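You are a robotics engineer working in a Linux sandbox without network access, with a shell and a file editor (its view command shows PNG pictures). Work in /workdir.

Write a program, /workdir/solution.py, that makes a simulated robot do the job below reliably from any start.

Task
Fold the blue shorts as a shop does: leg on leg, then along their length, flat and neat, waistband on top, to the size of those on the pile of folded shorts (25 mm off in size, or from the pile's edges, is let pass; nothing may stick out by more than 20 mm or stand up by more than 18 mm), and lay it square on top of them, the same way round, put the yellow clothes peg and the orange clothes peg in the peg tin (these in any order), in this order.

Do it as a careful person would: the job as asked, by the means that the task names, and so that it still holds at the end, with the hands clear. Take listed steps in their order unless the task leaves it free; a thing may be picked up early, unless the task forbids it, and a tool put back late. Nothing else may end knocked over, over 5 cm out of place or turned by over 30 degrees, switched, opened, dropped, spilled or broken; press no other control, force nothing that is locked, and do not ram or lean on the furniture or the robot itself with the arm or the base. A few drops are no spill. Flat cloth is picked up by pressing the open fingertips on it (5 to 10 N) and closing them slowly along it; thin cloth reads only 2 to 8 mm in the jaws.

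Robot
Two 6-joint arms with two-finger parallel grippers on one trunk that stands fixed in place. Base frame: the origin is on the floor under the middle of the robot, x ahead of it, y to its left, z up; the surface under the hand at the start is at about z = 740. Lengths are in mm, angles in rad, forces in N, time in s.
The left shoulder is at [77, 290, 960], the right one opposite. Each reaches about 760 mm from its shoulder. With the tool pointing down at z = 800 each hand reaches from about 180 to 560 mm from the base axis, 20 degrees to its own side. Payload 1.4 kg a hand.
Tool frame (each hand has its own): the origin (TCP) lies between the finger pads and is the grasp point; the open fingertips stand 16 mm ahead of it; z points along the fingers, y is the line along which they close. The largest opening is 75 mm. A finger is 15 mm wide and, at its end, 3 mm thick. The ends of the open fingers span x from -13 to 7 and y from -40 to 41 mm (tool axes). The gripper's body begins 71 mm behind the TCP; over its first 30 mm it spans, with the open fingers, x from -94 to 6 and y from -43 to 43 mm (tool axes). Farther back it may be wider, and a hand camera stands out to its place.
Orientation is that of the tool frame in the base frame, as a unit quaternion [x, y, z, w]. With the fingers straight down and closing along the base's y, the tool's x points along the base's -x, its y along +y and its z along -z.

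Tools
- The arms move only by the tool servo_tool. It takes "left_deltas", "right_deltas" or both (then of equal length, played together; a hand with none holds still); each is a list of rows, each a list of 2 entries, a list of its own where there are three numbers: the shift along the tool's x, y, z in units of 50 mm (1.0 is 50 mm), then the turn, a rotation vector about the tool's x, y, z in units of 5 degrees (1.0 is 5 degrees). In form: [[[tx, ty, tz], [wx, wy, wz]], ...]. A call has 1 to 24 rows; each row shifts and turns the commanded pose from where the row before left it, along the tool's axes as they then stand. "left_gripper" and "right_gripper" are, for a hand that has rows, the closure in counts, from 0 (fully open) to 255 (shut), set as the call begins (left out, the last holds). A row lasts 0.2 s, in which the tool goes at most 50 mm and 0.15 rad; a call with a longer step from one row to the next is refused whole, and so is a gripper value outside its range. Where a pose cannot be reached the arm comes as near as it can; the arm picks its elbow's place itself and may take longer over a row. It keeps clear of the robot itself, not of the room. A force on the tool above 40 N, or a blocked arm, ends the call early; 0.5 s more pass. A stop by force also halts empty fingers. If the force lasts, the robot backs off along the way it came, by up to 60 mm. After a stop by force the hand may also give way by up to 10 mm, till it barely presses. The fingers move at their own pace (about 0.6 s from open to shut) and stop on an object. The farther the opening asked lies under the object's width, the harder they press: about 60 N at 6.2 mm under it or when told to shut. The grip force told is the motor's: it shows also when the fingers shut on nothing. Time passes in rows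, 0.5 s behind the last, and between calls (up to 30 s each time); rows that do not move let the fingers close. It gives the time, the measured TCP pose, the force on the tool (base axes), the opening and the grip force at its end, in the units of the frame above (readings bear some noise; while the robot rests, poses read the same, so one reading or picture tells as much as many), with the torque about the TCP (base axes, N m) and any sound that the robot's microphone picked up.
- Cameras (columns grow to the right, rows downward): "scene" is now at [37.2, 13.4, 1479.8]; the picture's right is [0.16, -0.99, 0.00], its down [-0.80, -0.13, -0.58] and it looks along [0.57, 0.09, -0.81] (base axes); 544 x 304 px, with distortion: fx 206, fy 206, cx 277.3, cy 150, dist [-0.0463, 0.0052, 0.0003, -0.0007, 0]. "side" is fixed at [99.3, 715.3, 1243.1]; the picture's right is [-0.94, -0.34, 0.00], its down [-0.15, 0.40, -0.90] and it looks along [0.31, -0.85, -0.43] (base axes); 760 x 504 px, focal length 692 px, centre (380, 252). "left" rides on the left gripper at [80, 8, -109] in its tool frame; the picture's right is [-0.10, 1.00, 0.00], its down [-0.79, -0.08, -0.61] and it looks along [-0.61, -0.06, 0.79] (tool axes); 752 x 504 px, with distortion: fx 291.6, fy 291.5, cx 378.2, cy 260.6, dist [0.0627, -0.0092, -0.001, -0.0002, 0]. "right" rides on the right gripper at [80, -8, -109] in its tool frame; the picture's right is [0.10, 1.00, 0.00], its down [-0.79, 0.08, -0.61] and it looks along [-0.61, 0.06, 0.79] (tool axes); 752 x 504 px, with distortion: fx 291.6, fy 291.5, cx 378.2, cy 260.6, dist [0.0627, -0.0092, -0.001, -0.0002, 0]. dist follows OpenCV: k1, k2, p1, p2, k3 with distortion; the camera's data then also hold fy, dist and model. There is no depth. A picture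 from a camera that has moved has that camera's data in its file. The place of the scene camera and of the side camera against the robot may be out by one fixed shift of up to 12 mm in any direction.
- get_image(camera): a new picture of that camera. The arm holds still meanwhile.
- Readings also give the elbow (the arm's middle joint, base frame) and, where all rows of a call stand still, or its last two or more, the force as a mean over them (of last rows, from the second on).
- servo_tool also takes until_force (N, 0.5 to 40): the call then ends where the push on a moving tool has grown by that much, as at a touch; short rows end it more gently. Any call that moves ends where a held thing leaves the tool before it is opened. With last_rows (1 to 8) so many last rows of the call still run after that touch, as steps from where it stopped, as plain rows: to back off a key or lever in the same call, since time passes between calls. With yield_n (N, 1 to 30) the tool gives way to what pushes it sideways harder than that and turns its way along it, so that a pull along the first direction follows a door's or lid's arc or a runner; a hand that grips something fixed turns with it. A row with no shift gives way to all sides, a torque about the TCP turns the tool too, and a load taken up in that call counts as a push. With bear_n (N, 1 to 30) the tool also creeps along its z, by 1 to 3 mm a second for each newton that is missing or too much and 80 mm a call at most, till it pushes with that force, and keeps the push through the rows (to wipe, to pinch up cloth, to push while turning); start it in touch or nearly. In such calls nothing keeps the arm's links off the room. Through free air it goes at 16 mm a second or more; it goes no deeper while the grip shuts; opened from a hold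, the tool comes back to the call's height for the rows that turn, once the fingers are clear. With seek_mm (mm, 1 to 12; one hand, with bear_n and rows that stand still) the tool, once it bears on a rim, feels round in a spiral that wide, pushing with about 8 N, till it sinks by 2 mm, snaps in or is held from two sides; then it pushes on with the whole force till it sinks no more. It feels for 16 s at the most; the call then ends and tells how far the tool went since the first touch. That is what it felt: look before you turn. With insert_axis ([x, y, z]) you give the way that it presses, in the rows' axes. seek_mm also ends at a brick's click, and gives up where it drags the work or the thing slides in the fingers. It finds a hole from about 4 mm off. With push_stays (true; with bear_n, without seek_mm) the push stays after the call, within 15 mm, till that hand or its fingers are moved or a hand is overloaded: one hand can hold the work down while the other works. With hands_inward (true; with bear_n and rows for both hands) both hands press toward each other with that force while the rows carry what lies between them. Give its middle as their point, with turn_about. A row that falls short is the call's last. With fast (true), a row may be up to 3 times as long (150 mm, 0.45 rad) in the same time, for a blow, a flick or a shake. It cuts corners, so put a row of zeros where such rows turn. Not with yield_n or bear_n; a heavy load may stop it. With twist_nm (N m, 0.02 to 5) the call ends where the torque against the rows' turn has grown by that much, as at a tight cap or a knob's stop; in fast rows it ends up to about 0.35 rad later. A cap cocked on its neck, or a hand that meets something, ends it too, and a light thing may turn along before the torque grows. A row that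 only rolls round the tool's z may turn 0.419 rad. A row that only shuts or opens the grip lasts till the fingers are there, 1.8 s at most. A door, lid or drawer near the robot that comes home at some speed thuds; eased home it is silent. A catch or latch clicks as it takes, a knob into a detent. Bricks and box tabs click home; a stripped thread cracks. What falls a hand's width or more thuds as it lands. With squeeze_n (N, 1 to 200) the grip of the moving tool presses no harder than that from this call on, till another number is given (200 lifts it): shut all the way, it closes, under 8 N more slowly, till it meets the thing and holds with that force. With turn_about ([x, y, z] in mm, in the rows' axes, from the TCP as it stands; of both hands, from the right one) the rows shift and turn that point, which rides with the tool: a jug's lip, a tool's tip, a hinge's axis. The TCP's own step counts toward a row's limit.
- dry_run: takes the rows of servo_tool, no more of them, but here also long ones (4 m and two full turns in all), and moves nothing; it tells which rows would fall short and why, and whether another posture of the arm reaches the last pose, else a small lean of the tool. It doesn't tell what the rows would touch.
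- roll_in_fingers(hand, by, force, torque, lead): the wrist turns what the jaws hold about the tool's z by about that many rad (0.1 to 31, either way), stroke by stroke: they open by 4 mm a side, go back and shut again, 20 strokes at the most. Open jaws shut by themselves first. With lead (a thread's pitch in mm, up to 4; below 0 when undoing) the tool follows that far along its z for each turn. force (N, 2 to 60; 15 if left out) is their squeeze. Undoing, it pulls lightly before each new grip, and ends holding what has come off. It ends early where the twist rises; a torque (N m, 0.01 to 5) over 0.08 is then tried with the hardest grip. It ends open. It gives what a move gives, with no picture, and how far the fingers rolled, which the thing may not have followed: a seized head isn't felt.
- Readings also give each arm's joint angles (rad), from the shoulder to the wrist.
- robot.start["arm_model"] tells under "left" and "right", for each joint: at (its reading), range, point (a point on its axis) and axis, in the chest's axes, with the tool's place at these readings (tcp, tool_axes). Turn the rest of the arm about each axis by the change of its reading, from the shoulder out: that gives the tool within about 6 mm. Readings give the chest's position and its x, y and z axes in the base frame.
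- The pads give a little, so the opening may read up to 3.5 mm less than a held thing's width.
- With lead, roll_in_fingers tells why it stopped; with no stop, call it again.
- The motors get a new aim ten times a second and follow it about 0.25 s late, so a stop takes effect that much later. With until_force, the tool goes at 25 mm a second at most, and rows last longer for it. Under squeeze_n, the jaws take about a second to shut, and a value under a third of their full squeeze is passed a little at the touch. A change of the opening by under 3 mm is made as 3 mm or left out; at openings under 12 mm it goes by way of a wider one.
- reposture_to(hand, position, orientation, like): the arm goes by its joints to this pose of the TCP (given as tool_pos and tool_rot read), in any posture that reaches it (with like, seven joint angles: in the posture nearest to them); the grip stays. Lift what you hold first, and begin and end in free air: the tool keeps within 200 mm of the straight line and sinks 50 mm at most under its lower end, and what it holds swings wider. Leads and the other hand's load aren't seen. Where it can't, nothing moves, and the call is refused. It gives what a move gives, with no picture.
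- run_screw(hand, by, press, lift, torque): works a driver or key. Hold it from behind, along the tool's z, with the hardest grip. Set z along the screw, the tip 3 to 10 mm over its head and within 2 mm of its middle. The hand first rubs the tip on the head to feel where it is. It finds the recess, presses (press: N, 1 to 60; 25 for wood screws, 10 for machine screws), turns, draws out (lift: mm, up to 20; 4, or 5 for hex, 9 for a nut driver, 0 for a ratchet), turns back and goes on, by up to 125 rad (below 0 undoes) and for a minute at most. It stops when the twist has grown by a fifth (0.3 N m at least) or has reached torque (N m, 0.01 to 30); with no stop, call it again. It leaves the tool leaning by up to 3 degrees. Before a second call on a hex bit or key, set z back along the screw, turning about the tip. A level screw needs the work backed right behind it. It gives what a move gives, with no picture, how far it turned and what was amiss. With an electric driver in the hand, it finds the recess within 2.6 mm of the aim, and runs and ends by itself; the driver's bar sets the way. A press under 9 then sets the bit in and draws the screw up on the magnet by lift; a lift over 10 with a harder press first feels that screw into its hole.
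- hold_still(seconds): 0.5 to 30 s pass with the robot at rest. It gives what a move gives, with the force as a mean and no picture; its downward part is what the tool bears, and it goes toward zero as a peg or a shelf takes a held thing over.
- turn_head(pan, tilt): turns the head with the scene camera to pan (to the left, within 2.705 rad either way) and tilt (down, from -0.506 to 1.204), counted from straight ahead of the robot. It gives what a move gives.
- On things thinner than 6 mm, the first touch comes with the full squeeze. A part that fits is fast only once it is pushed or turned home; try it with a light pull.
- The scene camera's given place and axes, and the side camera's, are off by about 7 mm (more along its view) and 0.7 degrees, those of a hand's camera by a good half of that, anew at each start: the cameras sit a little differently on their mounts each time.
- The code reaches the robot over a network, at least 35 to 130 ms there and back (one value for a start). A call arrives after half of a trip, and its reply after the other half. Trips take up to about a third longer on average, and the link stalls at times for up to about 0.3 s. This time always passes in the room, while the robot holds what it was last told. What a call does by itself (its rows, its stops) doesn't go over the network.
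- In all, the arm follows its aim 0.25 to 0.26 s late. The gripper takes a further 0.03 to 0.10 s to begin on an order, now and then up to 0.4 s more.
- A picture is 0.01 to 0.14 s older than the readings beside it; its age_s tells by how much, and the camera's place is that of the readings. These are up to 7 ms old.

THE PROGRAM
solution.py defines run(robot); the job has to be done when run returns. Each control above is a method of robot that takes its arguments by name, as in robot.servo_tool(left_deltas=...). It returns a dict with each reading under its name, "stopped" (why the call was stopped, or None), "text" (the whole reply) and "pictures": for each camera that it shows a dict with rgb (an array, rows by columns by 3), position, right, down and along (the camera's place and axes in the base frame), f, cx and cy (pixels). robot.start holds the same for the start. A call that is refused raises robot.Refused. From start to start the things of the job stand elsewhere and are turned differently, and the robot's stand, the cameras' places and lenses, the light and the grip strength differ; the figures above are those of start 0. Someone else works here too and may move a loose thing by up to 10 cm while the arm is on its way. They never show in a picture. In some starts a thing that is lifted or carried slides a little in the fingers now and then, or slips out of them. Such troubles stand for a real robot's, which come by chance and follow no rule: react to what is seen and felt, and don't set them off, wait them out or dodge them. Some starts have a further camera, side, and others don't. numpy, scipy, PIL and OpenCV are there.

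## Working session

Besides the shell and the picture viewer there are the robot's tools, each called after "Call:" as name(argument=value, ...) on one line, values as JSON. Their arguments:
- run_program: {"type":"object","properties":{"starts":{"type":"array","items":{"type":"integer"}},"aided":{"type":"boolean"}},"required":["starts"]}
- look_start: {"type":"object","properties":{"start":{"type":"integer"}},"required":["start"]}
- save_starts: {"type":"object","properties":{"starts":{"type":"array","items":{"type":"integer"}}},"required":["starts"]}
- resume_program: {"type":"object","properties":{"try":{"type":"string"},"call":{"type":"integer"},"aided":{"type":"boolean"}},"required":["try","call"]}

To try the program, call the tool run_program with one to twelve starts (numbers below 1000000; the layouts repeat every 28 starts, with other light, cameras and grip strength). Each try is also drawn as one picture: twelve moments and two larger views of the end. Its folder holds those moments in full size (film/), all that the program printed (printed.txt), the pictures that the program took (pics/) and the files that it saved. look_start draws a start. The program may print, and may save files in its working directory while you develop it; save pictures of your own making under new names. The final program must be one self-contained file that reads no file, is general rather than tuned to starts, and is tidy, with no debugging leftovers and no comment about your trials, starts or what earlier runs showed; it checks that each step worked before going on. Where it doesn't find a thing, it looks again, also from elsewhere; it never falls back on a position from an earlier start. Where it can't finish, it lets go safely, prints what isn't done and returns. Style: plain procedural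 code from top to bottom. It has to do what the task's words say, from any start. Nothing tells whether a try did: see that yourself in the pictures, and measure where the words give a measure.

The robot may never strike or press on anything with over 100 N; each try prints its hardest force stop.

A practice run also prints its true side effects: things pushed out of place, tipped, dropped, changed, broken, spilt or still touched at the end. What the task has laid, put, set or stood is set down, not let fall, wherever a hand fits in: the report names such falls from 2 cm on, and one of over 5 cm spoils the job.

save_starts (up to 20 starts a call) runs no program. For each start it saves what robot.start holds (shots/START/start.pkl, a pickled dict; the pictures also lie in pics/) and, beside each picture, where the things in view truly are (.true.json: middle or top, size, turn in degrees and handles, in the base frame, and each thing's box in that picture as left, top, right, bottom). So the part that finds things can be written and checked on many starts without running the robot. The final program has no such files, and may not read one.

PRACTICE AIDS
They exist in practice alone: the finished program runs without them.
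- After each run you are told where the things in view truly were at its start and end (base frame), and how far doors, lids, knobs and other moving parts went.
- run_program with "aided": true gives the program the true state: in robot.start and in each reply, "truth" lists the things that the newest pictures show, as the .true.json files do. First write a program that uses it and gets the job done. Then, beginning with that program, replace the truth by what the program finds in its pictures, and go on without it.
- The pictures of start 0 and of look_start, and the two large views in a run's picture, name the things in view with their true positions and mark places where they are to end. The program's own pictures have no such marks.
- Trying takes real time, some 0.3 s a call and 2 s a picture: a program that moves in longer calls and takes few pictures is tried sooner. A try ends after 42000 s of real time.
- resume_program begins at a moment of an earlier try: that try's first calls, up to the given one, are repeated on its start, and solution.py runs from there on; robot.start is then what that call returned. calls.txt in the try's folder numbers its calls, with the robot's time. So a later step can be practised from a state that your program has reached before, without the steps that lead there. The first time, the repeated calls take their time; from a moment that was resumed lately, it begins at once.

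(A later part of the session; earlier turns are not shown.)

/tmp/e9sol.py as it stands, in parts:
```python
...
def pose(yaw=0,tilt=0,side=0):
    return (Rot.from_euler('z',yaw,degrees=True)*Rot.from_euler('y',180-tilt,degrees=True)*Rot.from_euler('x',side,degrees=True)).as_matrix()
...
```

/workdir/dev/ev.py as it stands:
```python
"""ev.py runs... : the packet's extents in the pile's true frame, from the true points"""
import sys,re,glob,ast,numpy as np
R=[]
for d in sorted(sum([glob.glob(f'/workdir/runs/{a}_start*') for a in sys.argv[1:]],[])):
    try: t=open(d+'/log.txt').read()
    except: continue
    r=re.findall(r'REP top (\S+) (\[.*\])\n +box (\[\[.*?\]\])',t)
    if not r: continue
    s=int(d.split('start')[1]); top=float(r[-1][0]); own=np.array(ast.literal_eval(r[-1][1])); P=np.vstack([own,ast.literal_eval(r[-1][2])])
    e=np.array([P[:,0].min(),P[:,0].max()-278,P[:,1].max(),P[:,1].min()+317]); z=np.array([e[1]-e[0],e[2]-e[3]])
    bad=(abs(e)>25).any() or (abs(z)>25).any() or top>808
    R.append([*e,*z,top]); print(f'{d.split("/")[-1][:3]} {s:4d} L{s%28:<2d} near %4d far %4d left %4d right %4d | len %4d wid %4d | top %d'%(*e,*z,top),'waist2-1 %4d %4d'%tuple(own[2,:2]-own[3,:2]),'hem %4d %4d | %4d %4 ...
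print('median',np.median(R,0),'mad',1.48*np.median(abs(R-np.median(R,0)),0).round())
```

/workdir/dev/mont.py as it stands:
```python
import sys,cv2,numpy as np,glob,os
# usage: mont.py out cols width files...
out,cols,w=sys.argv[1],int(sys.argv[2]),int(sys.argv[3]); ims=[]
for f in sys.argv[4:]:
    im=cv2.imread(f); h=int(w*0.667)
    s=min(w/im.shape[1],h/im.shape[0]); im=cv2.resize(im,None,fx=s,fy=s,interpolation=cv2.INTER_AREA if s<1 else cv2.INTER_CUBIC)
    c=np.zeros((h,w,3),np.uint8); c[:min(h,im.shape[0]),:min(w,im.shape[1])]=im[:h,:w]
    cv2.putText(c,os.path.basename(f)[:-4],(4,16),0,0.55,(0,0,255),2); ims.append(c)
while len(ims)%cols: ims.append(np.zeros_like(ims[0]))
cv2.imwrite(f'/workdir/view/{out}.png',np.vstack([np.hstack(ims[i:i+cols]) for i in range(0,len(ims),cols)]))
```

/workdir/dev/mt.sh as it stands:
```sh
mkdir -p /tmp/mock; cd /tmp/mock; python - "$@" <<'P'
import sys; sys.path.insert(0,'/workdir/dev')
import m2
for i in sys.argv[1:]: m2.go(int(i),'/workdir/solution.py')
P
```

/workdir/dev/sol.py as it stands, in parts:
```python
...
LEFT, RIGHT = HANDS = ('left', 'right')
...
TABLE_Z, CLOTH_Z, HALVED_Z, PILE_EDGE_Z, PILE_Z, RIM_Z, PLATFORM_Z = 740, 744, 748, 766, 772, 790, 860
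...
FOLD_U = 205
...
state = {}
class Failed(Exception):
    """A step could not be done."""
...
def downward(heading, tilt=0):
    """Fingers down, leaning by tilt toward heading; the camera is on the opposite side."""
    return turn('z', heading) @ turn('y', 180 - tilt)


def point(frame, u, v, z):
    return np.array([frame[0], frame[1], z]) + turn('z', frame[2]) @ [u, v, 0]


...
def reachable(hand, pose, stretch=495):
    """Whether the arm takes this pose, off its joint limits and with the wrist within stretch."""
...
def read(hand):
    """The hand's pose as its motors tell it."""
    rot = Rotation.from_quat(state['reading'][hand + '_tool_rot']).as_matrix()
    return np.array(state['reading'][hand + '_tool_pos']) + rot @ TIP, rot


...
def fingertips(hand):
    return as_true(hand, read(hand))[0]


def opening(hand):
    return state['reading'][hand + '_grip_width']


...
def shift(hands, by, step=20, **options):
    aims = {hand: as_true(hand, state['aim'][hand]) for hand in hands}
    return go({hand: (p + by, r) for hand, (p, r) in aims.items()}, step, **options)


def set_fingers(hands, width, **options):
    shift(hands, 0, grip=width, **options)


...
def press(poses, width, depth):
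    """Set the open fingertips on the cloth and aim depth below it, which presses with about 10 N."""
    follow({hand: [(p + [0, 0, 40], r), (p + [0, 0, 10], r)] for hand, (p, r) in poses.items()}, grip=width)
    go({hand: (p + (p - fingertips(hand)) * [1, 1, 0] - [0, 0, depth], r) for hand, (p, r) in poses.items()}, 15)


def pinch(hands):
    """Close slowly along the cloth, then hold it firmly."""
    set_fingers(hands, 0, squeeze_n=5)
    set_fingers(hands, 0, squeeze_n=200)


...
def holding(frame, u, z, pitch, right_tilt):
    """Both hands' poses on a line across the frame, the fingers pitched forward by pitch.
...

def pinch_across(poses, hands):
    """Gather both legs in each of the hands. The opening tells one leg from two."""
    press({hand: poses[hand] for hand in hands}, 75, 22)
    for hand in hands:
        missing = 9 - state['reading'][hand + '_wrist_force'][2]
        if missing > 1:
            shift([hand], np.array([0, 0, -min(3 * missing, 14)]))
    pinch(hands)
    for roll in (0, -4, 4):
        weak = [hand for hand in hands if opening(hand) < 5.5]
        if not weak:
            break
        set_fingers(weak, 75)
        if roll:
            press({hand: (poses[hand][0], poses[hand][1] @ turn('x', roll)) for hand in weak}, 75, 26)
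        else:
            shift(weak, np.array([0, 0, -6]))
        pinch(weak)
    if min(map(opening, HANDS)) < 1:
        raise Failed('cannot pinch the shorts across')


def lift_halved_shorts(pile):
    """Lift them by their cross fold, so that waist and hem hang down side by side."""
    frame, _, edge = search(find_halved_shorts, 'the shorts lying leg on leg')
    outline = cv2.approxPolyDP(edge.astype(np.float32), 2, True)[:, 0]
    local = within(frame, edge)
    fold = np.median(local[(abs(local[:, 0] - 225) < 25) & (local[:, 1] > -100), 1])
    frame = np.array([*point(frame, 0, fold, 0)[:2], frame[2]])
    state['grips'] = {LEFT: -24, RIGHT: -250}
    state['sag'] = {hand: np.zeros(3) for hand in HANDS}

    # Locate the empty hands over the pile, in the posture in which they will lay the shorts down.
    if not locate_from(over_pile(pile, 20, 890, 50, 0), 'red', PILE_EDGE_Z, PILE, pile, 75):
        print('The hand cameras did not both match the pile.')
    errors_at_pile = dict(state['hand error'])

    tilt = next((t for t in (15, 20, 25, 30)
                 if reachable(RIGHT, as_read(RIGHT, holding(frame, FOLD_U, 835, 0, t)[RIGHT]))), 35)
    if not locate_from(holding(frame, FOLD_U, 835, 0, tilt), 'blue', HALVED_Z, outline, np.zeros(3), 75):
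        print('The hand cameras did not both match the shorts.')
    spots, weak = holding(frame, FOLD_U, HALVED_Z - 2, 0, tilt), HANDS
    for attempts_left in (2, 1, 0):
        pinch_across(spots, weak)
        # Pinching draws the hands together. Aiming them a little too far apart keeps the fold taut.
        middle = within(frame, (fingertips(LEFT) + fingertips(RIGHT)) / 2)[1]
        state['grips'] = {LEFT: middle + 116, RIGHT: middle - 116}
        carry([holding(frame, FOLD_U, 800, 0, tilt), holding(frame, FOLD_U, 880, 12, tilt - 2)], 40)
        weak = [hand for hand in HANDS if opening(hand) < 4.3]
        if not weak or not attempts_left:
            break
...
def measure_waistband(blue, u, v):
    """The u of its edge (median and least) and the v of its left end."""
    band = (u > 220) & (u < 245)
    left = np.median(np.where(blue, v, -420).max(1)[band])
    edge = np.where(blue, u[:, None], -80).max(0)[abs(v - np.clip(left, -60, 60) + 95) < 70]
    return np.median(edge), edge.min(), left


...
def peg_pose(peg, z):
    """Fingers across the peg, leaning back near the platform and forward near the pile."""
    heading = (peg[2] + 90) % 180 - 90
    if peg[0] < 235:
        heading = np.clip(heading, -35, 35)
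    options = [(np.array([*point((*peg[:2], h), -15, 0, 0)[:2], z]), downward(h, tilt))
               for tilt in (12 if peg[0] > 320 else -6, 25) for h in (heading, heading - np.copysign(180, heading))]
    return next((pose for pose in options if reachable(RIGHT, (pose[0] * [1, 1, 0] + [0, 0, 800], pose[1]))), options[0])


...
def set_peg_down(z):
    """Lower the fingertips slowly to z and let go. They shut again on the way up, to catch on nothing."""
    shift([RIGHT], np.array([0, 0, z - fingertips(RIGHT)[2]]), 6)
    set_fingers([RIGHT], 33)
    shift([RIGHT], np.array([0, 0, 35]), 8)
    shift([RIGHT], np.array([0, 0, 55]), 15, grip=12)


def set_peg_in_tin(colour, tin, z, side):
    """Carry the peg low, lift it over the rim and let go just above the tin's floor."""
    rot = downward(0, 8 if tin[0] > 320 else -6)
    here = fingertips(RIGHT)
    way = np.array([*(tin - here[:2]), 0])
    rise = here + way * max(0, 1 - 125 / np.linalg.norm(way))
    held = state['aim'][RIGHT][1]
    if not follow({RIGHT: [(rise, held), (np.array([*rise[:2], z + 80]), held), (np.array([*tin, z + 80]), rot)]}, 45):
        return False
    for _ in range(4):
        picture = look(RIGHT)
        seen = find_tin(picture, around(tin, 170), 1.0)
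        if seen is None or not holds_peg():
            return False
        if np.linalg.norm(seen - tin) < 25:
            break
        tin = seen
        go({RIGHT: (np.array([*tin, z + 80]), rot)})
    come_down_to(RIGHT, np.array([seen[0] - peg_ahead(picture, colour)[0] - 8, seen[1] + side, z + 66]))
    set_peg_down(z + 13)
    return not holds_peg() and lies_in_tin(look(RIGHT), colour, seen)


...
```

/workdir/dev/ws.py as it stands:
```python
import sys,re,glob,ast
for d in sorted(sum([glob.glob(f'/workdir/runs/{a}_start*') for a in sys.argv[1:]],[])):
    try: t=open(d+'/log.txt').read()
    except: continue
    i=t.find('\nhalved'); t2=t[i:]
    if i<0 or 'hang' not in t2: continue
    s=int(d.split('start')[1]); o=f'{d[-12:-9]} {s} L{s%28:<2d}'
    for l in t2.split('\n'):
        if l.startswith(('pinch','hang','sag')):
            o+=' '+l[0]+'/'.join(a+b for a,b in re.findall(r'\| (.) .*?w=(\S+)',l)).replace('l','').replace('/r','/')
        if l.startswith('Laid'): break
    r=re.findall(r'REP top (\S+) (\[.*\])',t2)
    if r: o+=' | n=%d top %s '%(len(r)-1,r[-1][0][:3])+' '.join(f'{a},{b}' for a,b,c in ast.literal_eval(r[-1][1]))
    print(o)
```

```bash
cd /workdir; cat $(ls -d runs/*_start543 | tail -1)/log.txt
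```

```text
  # begin tip [43, -289, 800] aim [45, -294, 821] [-0.4, 1.4, -3.0] [[-8, -324, 742], [35, -333, 761], [459, -208, 752], [468, -191, 747]]
  # 18 tip [105, -290, 776] aim [100, -290, 758] [-0.6, 0.4, 2.4] [[-8, -324, 742], [35, -333, 761], [459, -208, 752], [468, -191, 747]]
  # None tip [102, -290, 757] aim [95, -290, 740] [1.5, -1.5, 2.2] [[-8, -324, 742], [35, -333, 761], [459, -208, 752], [468, -191, 747]]
press t=35 | l [ 425 -131  757] d=[ 7  0 17] Fz=2 w=17.8
  # 37 tip [98, -290, 750] aim [78, -286, 740] [7.7, -4.5, 1.7] [[-9, -323, 742], [33, -333, 763], [458, -211, 751], [467, -192, 747]]
  # 56 tip [81, -290, 751] aim [57, -282, 740] [8.9, -4.2, 1.6] [[-15, -321, 742], [26, -333, 764], [452, -219, 750], [461, -199, 747]]
  # 75 tip [69, -289, 751] aim [45, -278, 740] [7.6, -4.3, 1.6] [[-19, -319, 742], [16, -334, 767], [451, -221, 749], [460, -201, 747]]
  # None tip [59, -285, 752] aim [45, -278, 740] [5.8, -2.9, 4.7] [[-26, -316, 742], [-4, -337, 769], [446, -226, 749], [455, -207, 747]]
  # None tip [43, -272, 785] aim [45, -278, 805] [0.6, 0.8, -2.4] [[-27, -316, 742], [-7, -336, 769], [446, -226, 749], [455, -206, 747]]
  # 18 tip [71, -288, 766] aim [68, -290, 758] [-5.6, 4.1, 1.3] [[-27, -316, 742], [-6, -336, 769], [446, -226, 749], [455, -206, 747]]
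  # None tip [72, -293, 755] aim [65, -292, 740] [-0.4, 0.7, 2.7] [[-27, -316, 742], [-6, -336, 769], [446, -226, 749], [455, -206, 747]]
press t=43 | l [ 395 -135  755] d=[ 7 -1 15] Fz=3 w=17.8
  # 37 tip [69, -294, 750] aim [48, -288, 740] [7.3, -3.9, 2.8] [[-27, -316, 742], [-6, -335, 769], [445, -227, 749], [455, -207, 747]]
  # 56 tip [50, -295, 751] aim [26, -284, 740] [7.0, -4.0, 1.9] [[-33, -313, 742], [-12, -334, 769], [438, -234, 748], [449, -215, 747]]
  # 75 tip [36, -292, 752] aim [14, -278, 740] [6.8, -4.5, 1.8] [[-38, -311, 742], [-17, -331, 769], [434, -239, 748], [445, -219, 747]]
  # None tip [26, -287, 753] aim [14, -278, 740] [4.4, -2.2, 2.6] [[-47, -308, 742], [-26, -328, 769], [430, -243, 748], [441, -223, 747]]
  # None tip [12, -272, 784] aim [14, -278, 805] [-0.5, 1.1, -3.0] [[-47, -307, 742], [-34, -327, 768], [430, -243, 748], [441, -223, 747]]
```

```bash
cd /workdir/dev; sed -i 's/rot @ turn(.x., 7))}, 18, 8)/rot @ turn('"'x'"', 7))}, 18, 18)/' sol.py; for s in 532 533 535 549 553; do echo == $s; sed -n '/^Done: the blue/,$p' ../runs/028_start$s/log.txt | cut -c1-220; done; ls ../runs/028_start532/pics | tail -30
```

```text
== 532
Done: the blue shorts folded square on the pile
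  peg ahead 0 w 45.3
pick yellow [325.5 -98.6 -10. ] 742.703149799084 t=110 | r [ 308 -108  768] d=[-5 -2 -8] Fz=-3 w=16.8
  peg ahead 2 w 16.8
  set True [ 326. -248.] [ 326. -258.  752.] [ 324. -249.  765.]
Done: the yellow peg in the tin
  peg ahead 0 w 44.7
pick orange [ 335.6 -158.3    7.5] 741.7401264230593 t=138 | r [ 312 -173  764] d=[-4  0 -8] Fz=-3 w=16.8
  peg ahead 1 w 16.8
Move cut short: stopped in row 1 (right hand): the force on the tool passed its limit at 40 N (the readings are from after the stop); the commanded pose is now the measured one
  set True [ 326. -248.] [ 324. -234.  752.] [ 325. -253.  765.]
Done: the orange peg in the tin
end t=152
== 533
Done: the blue shorts folded square on the pile
  peg ahead -9 w 45.4
pick yellow [367.1 -43.1 -35.9] 746.5097807984877 t=109 | r [362 -39 754] d=[ -8   1 -16] Fz=-3 w=19.1
  peg ahead -3 w 18.7
Move cut short: stopped in row 11 (right hand): the force on the tool passed its limit at 40 N (the readings are from after the stop); the commanded pose is now the measured one
  set True [ 322. -234.] [ 333. -240.  753.] [ 331. -239.  765.]
Done: the yellow peg in the tin
  peg ahead -5 w 45.0
pick orange [ 336.4 -147.3  -37.2] 744.6219753027124 t=133 | r [ 328 -149  763] d=[-5  2 -9] Fz=-4 w=18.4
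  peg ahead -2 w 18.4
  set True [ 326. -232.] [ 333. -241.  771.] [ 330. -247.  765.]
Done: the orange peg in the tin
end t=147
== 535
Done: the blue shorts folded square on the pile
  peg ahead 4 w 45.0
pick yellow [ 244.9 -194.3   72. ] 741.2722115305831 t=110 | r [ 239 -187  768] d=[ 1 -1 -8] Fz=-2 w=18.6
  peg ahead -2 w 18.6
  set True [ 402. -332.] [ 409. -342.  752.] [ 406. -331.  765.]
Done: the yellow peg in the tin
  peg ahead -9 w 44.6
pick orange [ 382.6 -200.3    6.3] 744.9359041713146 t=138 | r [ 378 -190  764] d=[ -2  -2 -12] Fz=-2 w=18.3
  peg ahead -9 w 18.3
  set True [ 404. -336.] [ 415. -316.  752.] [ 413. -327.  765.]
Done: the orange peg in the tin
end t=151
== 549
Done: the blue shorts folded square on the pile
  peg ahead 7 w 45.5
pick yellow [ 290.2 -152.3   12.6] 741.6672954504119 t=106 | r [ 278 -159  762] d=[-1  1 -8] Fz=-4 w=18.5
  peg ahead 4 w 18.5
  set True [ 334. -354.] [ 335. -371.  752.] [ 338. -357.  765.]
Done: the yellow peg in the tin
  peg ahead -2 w 44.4
pick orange [ 357.5 -241.6  -18.3] 743.0042230422305 t=133 | r [ 349 -244  764] d=[-4  3 -9] Fz=-3 w=17.8
  peg ahead 0 w 17.8
  set True [ 334. -354.] [ 341. -343.  752.] [ 338. -357.  765.]
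Done: the orange peg in the tin
end t=147
== 553
Done: the blue shorts folded square on the pile
  peg ahead -11 w 44.9
  peg ahead -6 w 44.9
pick yellow [ 360.2 -168.5   -7.3] 749.2266771685045 t=105 | r [ 337 -156  775] d=[-2  0 -8] Fz=-2 w=16.7
  peg ahead 2 w 16.6
  set True [ 354. -336.] [ 359. -338.  752.] [ 355. -332.  765.]
Done: the yellow peg in the tin
  peg ahead -1 w 44.8
pick orange [ 331.2 -193.4  -23.1] 743.3265086605468 t=131 | r [ 313 -185  764] d=[ -5   1 -10] Fz=-3 w=16.6
  peg ahead -2 w 16.6
  set True [ 356. -338.] [ 350. -316.  752.] [ 355. -332.  765.]
Done: the orange peg in the tin
end t=144
090_scene.json
090_scene.png
091_scene.json
091_scene.png
094_right.json
094_right.png
096_right.json
096_right.png
102_right.json
102_right.png
107_right.json
107_right.png
116_right.json
116_right.png
119_scene.json
119_scene.png
120_scene.json
120_scene.png
121_scene.json
121_scene.png
124_right.json
124_right.png
126_right.json
126_right.png
131_right.json
131_right.png
135_right.json
135_right.png
142_right.json
142_right.png
```

```bash
cd /workdir/runs; for s in 532 533; do echo == $s; tail -52 028_start$s/calls.txt | tr '\n' ';' | sed 's/ s servo_tool//g'; echo; ls 028_start$s/pics | grep right.png | tr '\n' ' '; done; python ../dev/mont.py a 3 480 028_start532/pics/{107,116,135,142}_right.png $(ls 028_start533/pics/*right.png | tail -8 | sed -n '2p;3p;7p;8p') 028_start535/pics/$(ls 028_start535/pics | grep right.png | tail -1)
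```

```text
== 532
73 96.1;74 96.3 s get_image;75 96.5 s get_image;76 96.9 s get_image;77 97.1 s get_image;78 98.8;79 99.7;80 99.8 s get_image;81 101.0;82 101.1 s get_image;83 102.4;84 103.3;85 104.1;86 105.7;87 105.9 s get_image;88 108.3;89 109.6;90 111.5;91 111.6 s get_image;92 113.9;93 115.7;94 118.2;95 119.2;96 120.8;97 122.3;98 122.4 s get_image;99 123.5;100 125.4;101 125.5 s get_image;102 125.9 s get_image;103 126.0 s get_image;104 127.6;105 128.5;106 128.6 s get_image;107 129.8;108 130.0 s get_image;109 131.1;110 131.9;111 133.6;112 133.7 s get_image;113 136.6;114 137.9;115 139.5;116 139.7 s get_image;117 141.6;118 144.5;119 145.4;120 147.1;121 148.5;122 148.6 s get_image;123 149.7;124 151.5;
000_right.png 056_right.png 061_right.png 094_right.png 096_right.png 102_right.png 107_right.png 116_right.png 124_right.png 126_right.png 131_right.png 135_right.png 142_right.png == 533
71 92.1;72 93.2;73 96.2;74 96.3 s get_image;75 96.4 s get_image;76 96.7 s get_image;77 97.0 s get_image;78 99.0;79 99.8;80 99.9 s get_image;81 101.0;82 101.0 s get_image;83 102.1;84 102.9;85 103.7;86 105.5;87 105.5 s get_image;88 107.4;89 108.6;90 111.0;91 111.1 s get_image;92 113.0;93 115.9;94 116.9;95 118.5;96 119.9;97 120.0 s get_image;98 120.8;99 122.6;100 122.7 s get_image;101 123.1 s get_image;102 123.2 s get_image;103 124.9;104 125.7;105 125.8 s get_image;106 127.0;107 127.1 s get_image;108 128.4;109 130.0;110 130.0 s get_image;111 132.1;112 133.3;113 135.5;114 135.6 s get_image;115 137.5;116 140.3;117 141.3;118 142.9;119 144.3;120 144.4 s get_image;121 145.4;122 147.2;
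000_right.png 056_right.png 061_right.png 094_right.png 096_right.png 102_right.png 107_right.png 114_right.png 123_right.png 125_right.png 129_right.png 133_right.png 140_right.png 
```

View /workdir/view/a.png

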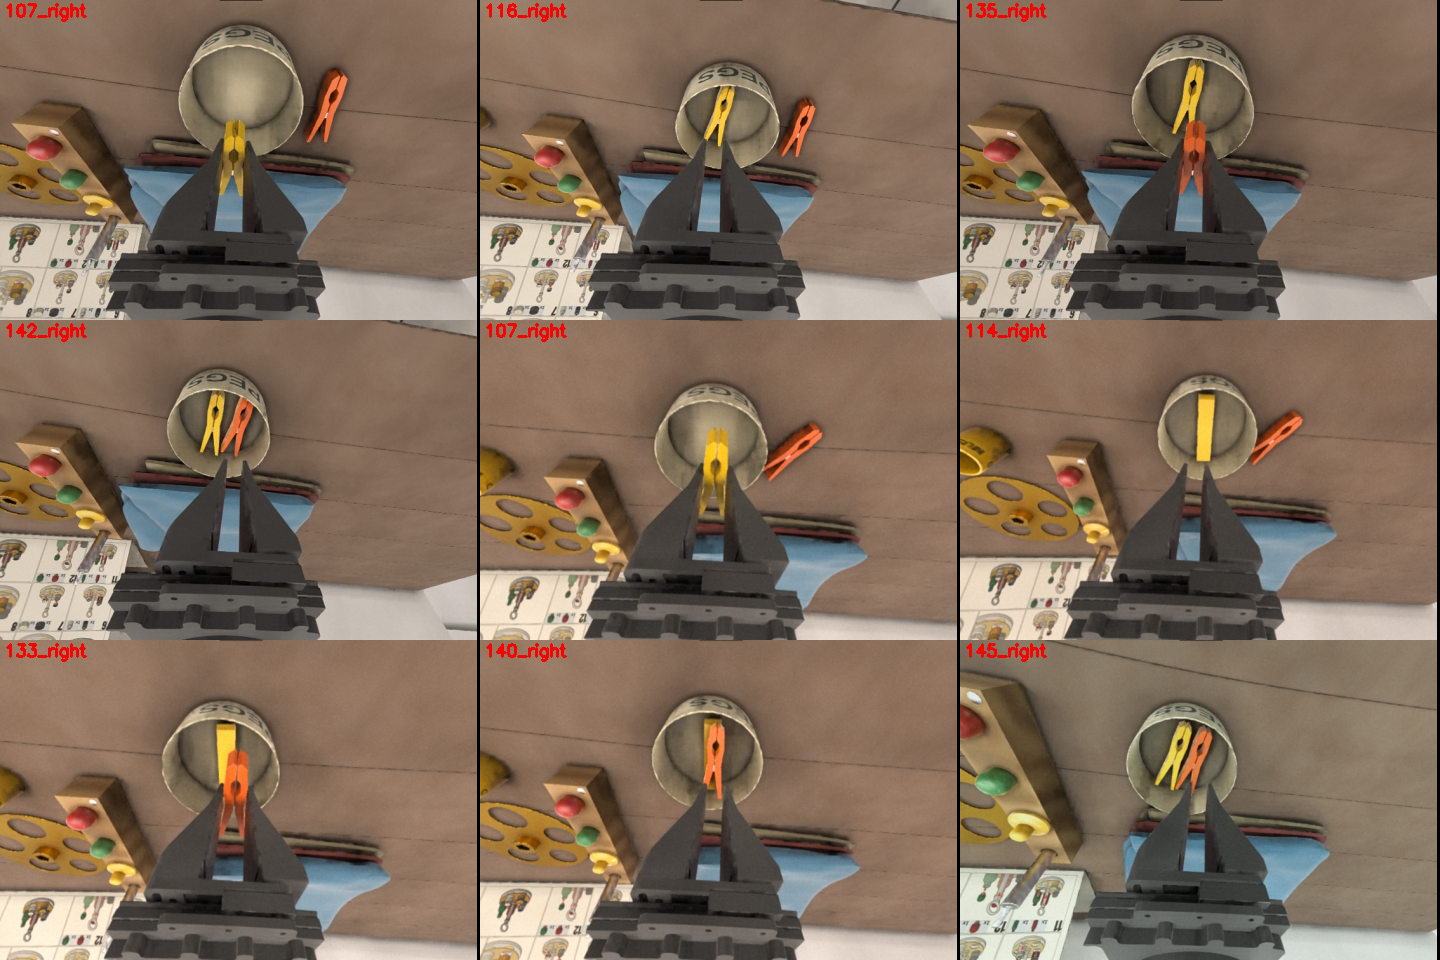

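```bash
cd /workdir/runs; sed -n '/^pile/,/^On the pile/p' 028_start541/log.txt | cut -c1-170 | grep -v 'box\|dry' ; cd ../dev; python ev.py 025 027 028
```

```text
pile [ 475.  -102.1    1.9] true [469.6 -94.9   2. ]
halved [211.5 187.5   3.2] scene err [8.2 2.  1. ]
    true top 766.0 [[224, -126, 742], [230, -114, 758], [691, 38, 754], [695, 22, 748], [681, 215, 748]]
  locate left red False [0. 0. 0.] [0. 0. 0.]
  locate right red True [-7. -3.  8.] [ 3.7 -0.   3.8]
  locate left red False [0. 0. 0.] [0. 0. 0.]
  locate left red True [-12.  -8.  21.] [-4.  -3.8 -4.2]
  locate left blue True [ 5. -2.  1.] [-5.  -1.2 -0.7]
  locate right blue True [2. 2. 6.] [1.9 1.4 2.6]
press t=70 | l [425 171 747] d=[12  6 23] Fz=13 w=75.0 | r [435 -51 752] d=[ 8  6 28] Fz=10 w=75.0
pinch t=76 | l [432 160 746] d=[19 -4 22] Fz=9 w=7.8 | r [437 -45 752] d=[10 12 28] Fz=11 w=7.1
hang t=80 | l [ 394   55 1094] d=[ -7  -2 -16] Fz=-6 w=7.3 | r [ 419 -162 1081] d=[ -2  13 -11] Fz=-1 w=6.9
  grips [ -22.4 -254.4]
pile None true [469.6 -94.9   2. ]
sag t=83 | l [ 567 -124 1062] d=[ -9  -3 -23] Fz=-0 w=7.1 | r [ 583 -338 1073] d=[ -1  15 -12] Fz=2 w=6.9
sag t=89 | l [ 503 -127  804] d=[ -1   3 -20] Fz=-3 w=6.6 | r [ 513 -349  803] d=[  2  12 -10] Fz=-5 w=6.7
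    REP top 816.0 [[202, -302, 774], [158, -294, 773], [272, -155, 792], [279, -164, 777], [246, 22, 766]]
Laid out: waistband at 252 (least 242), left edge at 25.
sag t=94 | l [ 566 -132 1058] d=[-10  -3 -27] Fz=-2 w=6.4 | r [ 579 -348 1060] d=[ -5  13 -25] Fz=-1 w=6.7
sag t=100 | l [ 502 -126  809] d=[ -2   2 -20] Fz=-4 w=6.4 | r [ 512 -349  815] d=[  0  11 -12] Fz=-4 w=6.4
    REP top 828.0 [[194, -310, 775], [172, -299, 773], [268, -156, 793], [276, -164, 776], [237, 22, 765]]
Laid out: waistband at 248 (least 234), left edge at 17.
sag t=104 | l [ 567 -130 1056] d=[ -9  -3 -29] Fz=-0 w=6.4 | r [ 579 -347 1060] d=[ -5  13 -25] Fz=-1 w=6.4
sag t=110 | l [ 503 -127  811] d=[ -1   2 -20] Fz=-3 w=6.3 | r [ 511 -350  814] d=[ -1  11 -13] Fz=-4 w=6.4
    REP top 827.0 [[192, -312, 776], [175, -303, 773], [268, -160, 792], [277, -167, 776], [242, 21, 769]]
Laid out: waistband at 250 (least 238), left edge at 20.
sag t=112 | l [ 504 -130  814] d=[ 5  0 11] Fz=0 w=6.3 | r [ 495 -355  800] d=[6 7 4] Fz=-0 w=6.4
sag t=113 | l [ 500 -129  811] d=[ 6 -2 16] Fz=3 w=6.3 | r [ 489 -355  796] d=[7 5 6] Fz=-1 w=6.4
release t=119 | l [ 498 -128  802] d=[ 6 -2 16] Fz=2 w=22.3 | r [ 489 -354  796] d=[7 4 9] Fz=4 w=22.4
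    REP top 806.0 [[183, -317, 775], [171, -307, 773], [259, -170, 792], [265, -179, 777], [244, 10, 776]]
On the pile: waistband at 244 (least 238), left edge at 12.
025  450 L2  near   13 far   24 left   20 right    3 | len   11 wid   17 | top 807 waist2-1  -13  -10 hem  176 -314 |  165 -311 n=1 
025  452 L4  near    3 far    5 left  -13 right    7 | len    2 wid  -20 | top 815 waist2-1  -11  -11 hem  214 -308 |  205 -310 n=1 BAD
025  456 L8  near   -2 far    5 left   -5 right    0 | len    7 wid   -5 | top 802 waist2-1   -6    2 hem  203 -312 |  172 -317 n=1 
025  457 L9  near  -11 far    3 left   32 right   20 | len   14 wid   12 | top 813 waist2-1  -14    4 hem  204 -297 |  185 -277 n=1 BAD
025  458 L10 near  -46 far    4 left   -5 right   17 | len   50 wid  -22 | top 813 waist2-1  -17  -14 hem   96 -276 |    3 -300 n=1 BAD
025  459 L11 near    4 far   18 left  -17 right    6 | len   14 wid  -23 | top 805 waist2-1   -6  -14 hem  193 -311 |  117 -304 n=1 
025  462 L14 near    2 far    7 left   16 right   25 | len    5 wid   -9 | top 803 waist2-1  -13  -13 hem  161 -292 |  134 -287 n=1 
025  464 L16 near    7 far   11 left   -2 right   -5 | len    4 wid    3 | top 805 waist2-1  -16    1 hem  202 -321 |  170 -322 n=1 
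025  468 L20 near    2 far    3 left   12 right    2 | len    1 wid   10 | top 804 waist2-1  -17  -15 hem  188 -310 |  179 -315 n=1 
025  471 L23 near    7 far   13 left   12 right   12 | len    6 wid    0 | top 801 waist2-1  -16  -14 hem  209 -305 |  177 -292 n=1 
025  474 L26 near    8 far   12 left   30 right    4 | len    4 wid   26 | top 814 waist2-1  -12   22 hem  188 -313 |  163 -284 n=1 BAD
025  486 L10 near   -6 far   29 left   -2 right   12 | len   35 wid  -14 | top 803 waist2-1  -14  -20 hem  170 -305 |   79 -272 n=1 BAD
027  508 L4  near   -5 far    5 left   -2 right   -1 | len   10 wid   -1 | top 799 waist2-1  -13  -16 hem  186 -318 |  147 -296 n=1 
027  509 L5  near   -7 far    0 left  -14 right    7 | len    7 wid  -21 | top 800 waist2-1  -15  -14 hem  194 -310 |  192 -306 n=1 
027  511 L7  near  -10 far   16 left   14 right   18 | len   26 wid   -4 | top 800 waist2-1  -10   -9 hem  182 -299 |  144 -279 n=3 BAD
027  513 L9  near  -19 far   -7 left   17 right    8 | len   12 wid    9 | top 805 waist2-1  -15    5 hem  192 -309 |  169 -304 n=1 
027  514 L10 near    7 far   13 left  -13 right    6 | len    6 wid  -19 | top 801 waist2-1   -4   -9 hem  186 -311 |  156 -305 n=1 
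027  515 L11 near   -1 far    6 left    6 right  -23 | len    7 wid   29 | top 798 waist2-1  -11  -13 hem  180 -340 |  128 -309 n=2 BAD
027  516 L12 near    3 far   16 left   -2 right   -9 | len   13 wid    7 | top 805 waist2-1  -18  -25 hem  189 -322 |  180 -326 n=1 
027  519 L15 near   -5 far    2 left   11 right    8 | len    7 wid    3 | top 802 waist2-1  -15    0 hem  206 -309 |  182 -306 n=1 
027  520 L16 near   15 far    6 left   -6 right  -19 | len   -9 wid   13 | top 805 waist2-1   -6   14 hem  204 -336 |  186 -322 n=1 
027  523 L19 near   -8 far    1 left   -9 right    8 | len    9 wid  -17 | top 800 waist2-1  -18  -14 hem  193 -309 |  188 -303 n=2 
027  525 L21 near  -18 far    6 left    5 right   20 | len   24 wid  -15 | top 805 waist2-1  -10   -4 hem  220 -274 |  166 -297 n=2 
027  530 L26 near  -23 far   22 left   -7 right  -12 | len   45 wid    5 | top 801 waist2-1  -21  -10 hem  160 -329 |  118 -329 n=1 BAD
028  532 L0  near   -1 far   -1 left   -3 right   12 | len    0 wid  -15 | top 803 waist2-1  -15  -16 hem  219 -303 |  203 -305 n=1 
028  533 L1  near    5 far   -3 left   -8 right    6 | len   -8 wid  -14 | top 812 waist2-1  -11   16 hem  218 -311 |  181 -310 n=1 BAD
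028  535 L3  near   -2 far   -1 left  -12 right    5 | len    1 wid  -17 | top 803 waist2-1  -15   -6 hem  213 -311 |  202 -312 n=1 
028  538 L6  near  -10 far    5 left    2 right  -14 | len   15 wid   16 | top 799 waist2-1  -15  -49 hem  204 -302 |  172 -331 n=1 
028  540 L8  near    4 far    4 left  -11 right   -5 | len    0 wid   -6 | top 804 waist2-1   -7   -9 hem  215 -312 |  191 -322 n=1 
028  541 L9  near   -2 far  -13 left   10 right    0 | len  -11 wid   10 | top 806 waist2-1   -6    9 hem  183 -317 |  171 -307 n=3 
028  543 L11 near  -39 far   21 left  120 right   17 | len   60 wid  103 | top 816 waist2-1  -17 -350 hem   35  -95 |   29 -300 n=3 BAD
028  549 L17 near   -5 far    8 left   -9 right  -15 | len   13 wid    6 | top 799 waist2-1  -25  -16 hem  194 -332 |  199 -325 n=1 
028  553 L21 near   -3 far   13 left  -17 right  -18 | len   16 wid    1 | top 807 waist2-1  -15  -27 hem  213 -312 |  184 -335 n=1 
028  554 L22 near    0 far    5 left  -12 right  -14 | len    5 wid    2 | top 798 waist2-1  -16  -27 hem  203 -331 |  191 -327 n=1 
028  556 L24 near    1 far  -10 left   -1 right   12 | len  -11 wid  -13 | top 803 waist2-1  -15    7 hem  187 -305 |  161 -285 n=1 
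028  558 L26 near   -7 far    1 left    0 right  -22 | len    8 wid   22 | top 801 waist2-1   -4   15 hem  188 -339 |  154 -331 n=1 
median [-2.00e+00  5.00e+00 -2.00e+00  5.50e+00  7.00e+00  5.00e-01  8.03e+02] mad [ 8.88  8.88 14.8   8.88  8.88 19.24  2.96]
```

```bash
cd /workdir/runs; for d in 02[2-8]_start*; do [ -f $d/log.txt ] || continue; n=$(grep -c '^Laid out' $d/log.txt); if [ $n -gt 1 ]; then s=${d#*start}; echo "$d L$((s%28)): $(grep -h '^Laid out\|^On the pile' $d/log.txt | sed 's/Laid out: waistband at//; s/On the pile: waistband at/=>/; s/(least//; s/), left edge at//' | tr '\n' ' ')"; fi; done; echo; grep -h '^On the pile' 02[78]_start*/log.txt | sed 's/On the pile: waistband at/=>/; s/(least//; s/), left edge at//' | tr '\n' ' '
```

```text
022_start430 L10:  118  -80), from -420 to 120.  258  176), from -39 to -166.  170  158), from -420 to 120. => 160  152), from -420 to 120. 
022_start431 L11:  206  198), from -18 to -32.  279  278), from -6 to -194. => 282  278), from -2 to -192. 
027_start511 L7:  278  274 -26.  280  276 -16.  282  278 -4. => 274  270 -2. 
027_start515 L11:  262  248 20.  268  260 -2. => 258  246 5. 
027_start523 L19:  272  270 -16.  274  270 -8. => 267  264 -6. 
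027_start525 L21:  272  268 -30.  272  268 -14. => 264  260 -14. 
028_start541 L9:  252  242 25.  248  234 17.  250  238 20. => 244  238 12. 
028_start543 L11:  268  262 118.  270  -80 110.  258  -80 118. => 259  254 118. 

=> 266  258 2. => 266  264 -14. => 274  270 -2. => 246  230 13. => 278  278 -10. => 258  246 5. => 272  264 2. => 257  250 12. => 260  258 -2. => 267  264 -6. => 264  260 -14. => 279  276 -6. => 258  250 -2. => 254  252 -4. => 260  256 -6. => 268  262 8. => 266  266 -6. => 244  238 12. => 259  254 118. => 268  262 -6. => 274  274 -12. => 268  264 -6. => 252  246 2. => 258  254 2. 
```

```bash
cd /workdir/dev; python - <<'E'
t=open('sol.py').read()
def rep(a,b):
    global t
    assert t.count(a)==1,a
    t=t.replace(a,b)
rep('''    """The u of its edge (median and least) and the v of its left end."""''','''    """The u of its edge (median and least; the hidden lower ply adds 10 mm) and the v of its left end."""''')
rep("edge = np.where(blue, u[:, None], -80).max(0)[","edge = np.where(blue, u[:, None] + 10, -80).max(0)[")
rep('''    options = [(np.array([*point((*peg[:2], h), -15, 0, 0)[:2], z]), downward(h, tilt))
               for tilt in (12 if peg[0] > 320 else -6, 25) for h in (heading, heading - np.copysign(180, heading))]
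    return next((pose for pose in options if reachable(RIGHT, (pose[0] * [1, 1, 0] + [0, 0, 800], pose[1]))), options[0])
''','''    options = [(point((*peg[:2], h), -15, 0, z), downward(h, tilt))
               for tilt in (12 if peg[0] > 320 else -6, 25) for h in (heading, heading - np.copysign(180, heading))]
    return next(((tip, rot) for tip, rot in options if reachable(RIGHT, (np.array([*tip[:2], 800]), rot))), options[0])
''')
rep("shift([RIGHT], np.array([0, 0, z - fingertips(RIGHT)[2]]), 6)","shift([RIGHT], np.array([0, 0, z - fingertips(RIGHT)[2]]), 3)")
rep("set_peg_down(z + 13)","set_peg_down(z + 15)")
old=t[t.index('def pinch_across'):t.index('def lift_halved_shorts')]
new='''def pinch_across(frame, tilt):
    """Gather both legs in each hand. The opening tells one leg from two; a hand with one tries farther in."""
    weak = HANDS
    for attempts_left in (3, 2, 1, 0):
        spots = holding(frame, FOLD_U, HALVED_Z - 2, 0, tilt)
        press({hand: spots[hand] for hand in weak}, 75, 22)
        for hand in weak:
            missing = 9 - state['reading'][hand + '_wrist_force'][2]
            if missing > 1:
                shift([hand], np.array([0, 0, -min(3 * missing, 14)]))
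        pinch(weak)
        weak = [hand for hand in weak if opening(hand) < 5.5]
        if not weak or not attempts_left:
            break
        set_fingers(weak, 75)
        for hand in weak:
            state['grips'][hand] += {LEFT: -10, RIGHT: 14}[hand]
    if min(map(opening, HANDS)) < 1:
        raise Failed('cannot pinch the shorts across')


'''
open('pa_new.txt','w').write(new)
open('sol.py','w').write(t)
E
grep -n "pinch_across" -A3 sol.py | head -30; grep -h "^pinch" ../runs/02[2-8]_start*/log.txt | wc -l; python ws.py 022 025 | grep ' p[lr]\?[0-9.]* *p\|p.*p'
```

```text
622:def pinch_across(poses, hands):
623-    """Gather both legs in each of the hands. The opening tells one leg from two."""
624-    press({hand: poses[hand] for hand in hands}, 75, 22)
625-    for hand in hands:
--
665:        pinch_across(spots, weak)
666-        # Pinching draws the hands together. Aiming them a little too far apart keeps the fold taut.
667-        middle = within(frame, (fingertips(LEFT) + fingertips(RIGHT)) / 2)[1]
668-        state['grips'] = {LEFT: middle + 116, RIGHT: middle - 116}
111
022 421 L1  p6.5/8.5 h5.3/5.2 s5.1/5.0 s5.0/4.9 | n=1 top 802 183,-300 185,-299 278,-186 301,-162 274,3
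022 422 L2  p6.7/7.2 h6.5/6.2 s6.2/6.2 s6.2/6.0 | n=1 top 805 164,-305 124,-283 280,-209 304,-179 293,-20
022 423 L3  p7.2/8.0 h6.8/7.2 s6.8/6.8 s6.4/6.4 | n=1 top 803 184,-309 176,-324 276,-200 293,-168 273,-6
022 424 L4  p8.6/7.6 h6.7/6.7 s6.5/6.5 s6.3/6.3 | n=1 top 799 145,-334 160,-322 275,-209 300,-166 278,-19
022 426 L6  p10.8/7.8 h9.5/7.2 s8.7/5.1 s8.6/4.9 | n=1 top 802 173,-301 159,-303 268,-204 288,-142 268,-14
022 430 L10 p7.8/6.5 h7.5/6.1 s7.1/5.8 s7.1/5.4 | n=3 top 817 153,-273 142,-288 60,-194 -11,-149 14,-18
022 431 L11 p7.3/7.3 h6.9/6.8 s6.6/6.8 s6.2/6.5 | n=2 top 810 121,-319 100,-313 289,-202 305,-176 293,-17
022 433 L13 p6.6/6.2 h6.2/5.5 s5.5/5.5 s5.5/5.3 | n=1 top 802 178,-309 187,-302 269,-189 292,-158 264,1
022 434 L14 p5.7/8.0 h5.7/6.1 s5.3/6.1 s4.9/6.1 | n=1 top 819 157,-312 151,-296 271,-179 292,-175 280,6
022 436 L16 p6.8/0.0 pr7.4 h6.3/6.7 s6.1/3.8 s4.9/3.6 | n=1 top 810 116,-102 188,-311 265,-177 274,56 259,9
022 438 L18 p7.1/8.0 h6.3/7.1 s6.1/7.1 s6.1/6.7 | n=1 top 802 167,-328 163,-319 274,-209 291,-186 280,-21
022 445 L25 p6.8/7.3 h6.6/6.8 s6.6/6.8 s6.2/6.6 | n=1 top 802 162,-291 123,-272 271,-194 287,-185 277,-7
025 450 L2  p8.5/6.5 h8.5/6.2 s8.5/6.0 s8.0/5.2 | n=1 top 807 176,-314 165,-311 289,-169 302,-159 274,19
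025 452 L4  p7.4/6.7 h7.0/6.1 s6.7/5.4 s6.7/5.4 | n=1 top 815 214,-308 205,-310 272,-204 283,-193 279,-16
025 456 L8  p6.7/8.1 h6.2/7.0 s5.3/6.7 s5.0/6.7 | n=1 top 802 203,-312 172,-317 277,-190 283,-192 275,-5
025 457 L9  p9.2/6.8 h8.5/6.5 s8.2/6.5 s7.8/6.2 | n=1 top 813 204,-297 185,-277 267,-149 281,-153 235,32
025 458 L10 p7.5/7.2 pr9.9 h6.9/9.3 s6.6/9.0 s6.3/9.0 | n=1 top 813 96,-276 3,-300 265,-201 282,-187 278,-13
025 459 L11 p6.5/8.2 h6.0/6.7 s5.0/6.5 s5.0/4.3 | n=1 top 805 193,-311 117,-304 290,-209 296,-195 293,-17
025 462 L14 p6.9/7.3 h6.6/6.9 s6.3/6.9 s5.9/6.6 | n=1 top 803 161,-292 134,-287 272,-176 285,-163 267,11
025 464 L16 p6.9/8.6 h6.6/5.0 s6.6/4.6 s6.3/4.3 | n=1 top 805 202,-321 170,-322 273,-187 289,-188 270,-2
025 468 L20 p8.0/6.2 h7.8/6.0 s7.8/6.0 s7.6/5.8 | n=1 top 804 188,-310 179,-315 264,-180 281,-165 256,5
025 471 L23 p9.0/7.6 h8.3/6.8 s7.9/6.8 s7.9/6.1 | n=1 top 801 209,-305 177,-292 275,-182 291,-168 267,7
025 474 L26 p8.7/3.7 pr6.8 h7.1/6.2 s6.8/4.7 s6.5/4.3 | n=1 top 814 188,-313 163,-284 278,-143 290,-165 252,21
025 486 L10 p7.7/2.5 pr6.2 h7.2/4.9 s6.6/4.8 s4.5/4.5 | n=1 top 803 170,-305 79,-272 293,-198 307,-178 294,-11
```

```bash
cd /workdir/dev; python - <<'E'
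t=open('sol.py').read()
def rep(a,b):
    global t
    assert t.count(a)==1,a
    t=t.replace(a,b)
old=t[t.index('def pinch_across'):t.index('def lift_halved_shorts')]
new='''def pinch_across(frame, tilt, hands):
    """Gather both legs in each of the hands. The opening tells one leg from two; with one, try farther in."""
    for attempts_left in (3, 2, 1, 0):
        spots = holding(frame, FOLD_U, HALVED_Z - 2, 0, tilt)
        press({hand: spots[hand] for hand in hands}, 75, 22)
        for hand in hands:
            missing = 9 - state['reading'][hand + '_wrist_force'][2]
            if missing > 1:
                shift([hand], np.array([0, 0, -min(3 * missing, 14)]))
        pinch(hands)
        hands = [hand for hand in hands if opening(hand) < 5.5]
        if not hands or not attempts_left:
            break
        set_fingers(hands, 75)
        for hand in hands:
            state['grips'][hand] += {LEFT: -10, RIGHT: 14}[hand]
    if min(map(opening, HANDS)) < 1:
        raise Failed('cannot pinch the shorts across')


'''
t=t.replace(old,new)
rep("state['grips'] = {LEFT: -24, RIGHT: -250}","state['grips'] = {LEFT: -25, RIGHT: -242}")
rep("""    spots, weak = holding(frame, FOLD_U, HALVED_Z - 2, 0, tilt), HANDS
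""","""    weak = HANDS
""")
rep("pinch_across(spots, weak)","pinch_across(frame, tilt, weak)")
rep("""        state['grips'] = {LEFT: middle + 116, RIGHT: middle - 116}
""","""        half = (state['grips'][LEFT] - state['grips'][RIGHT]) / 2 + 3
        state['grips'] = {LEFT: middle + half, RIGHT: middle - half}
""")
open('sol.py','w').write(t)
E
rm pa_new.txt; awk 'length>120' sol.py; cat sol.py devtail.py > ../solution.py; bash mt.sh 9 10 2>&1 | tail -12
```

```text
9 t 492 calls 432 pics 114 {'post': (82, 63, 'c'), 'stand': (58, 65, 'c')} ['Not done: the yellow peg in the tin', 'Not done: the orange peg in the tin']
10 t 480 calls 432 pics 114 {'post': (92, 62, 'c'), 'stand': (54, 65, 'c')} ['Not done: the yellow peg in the tin', 'Not done: the orange peg in the tin']
```

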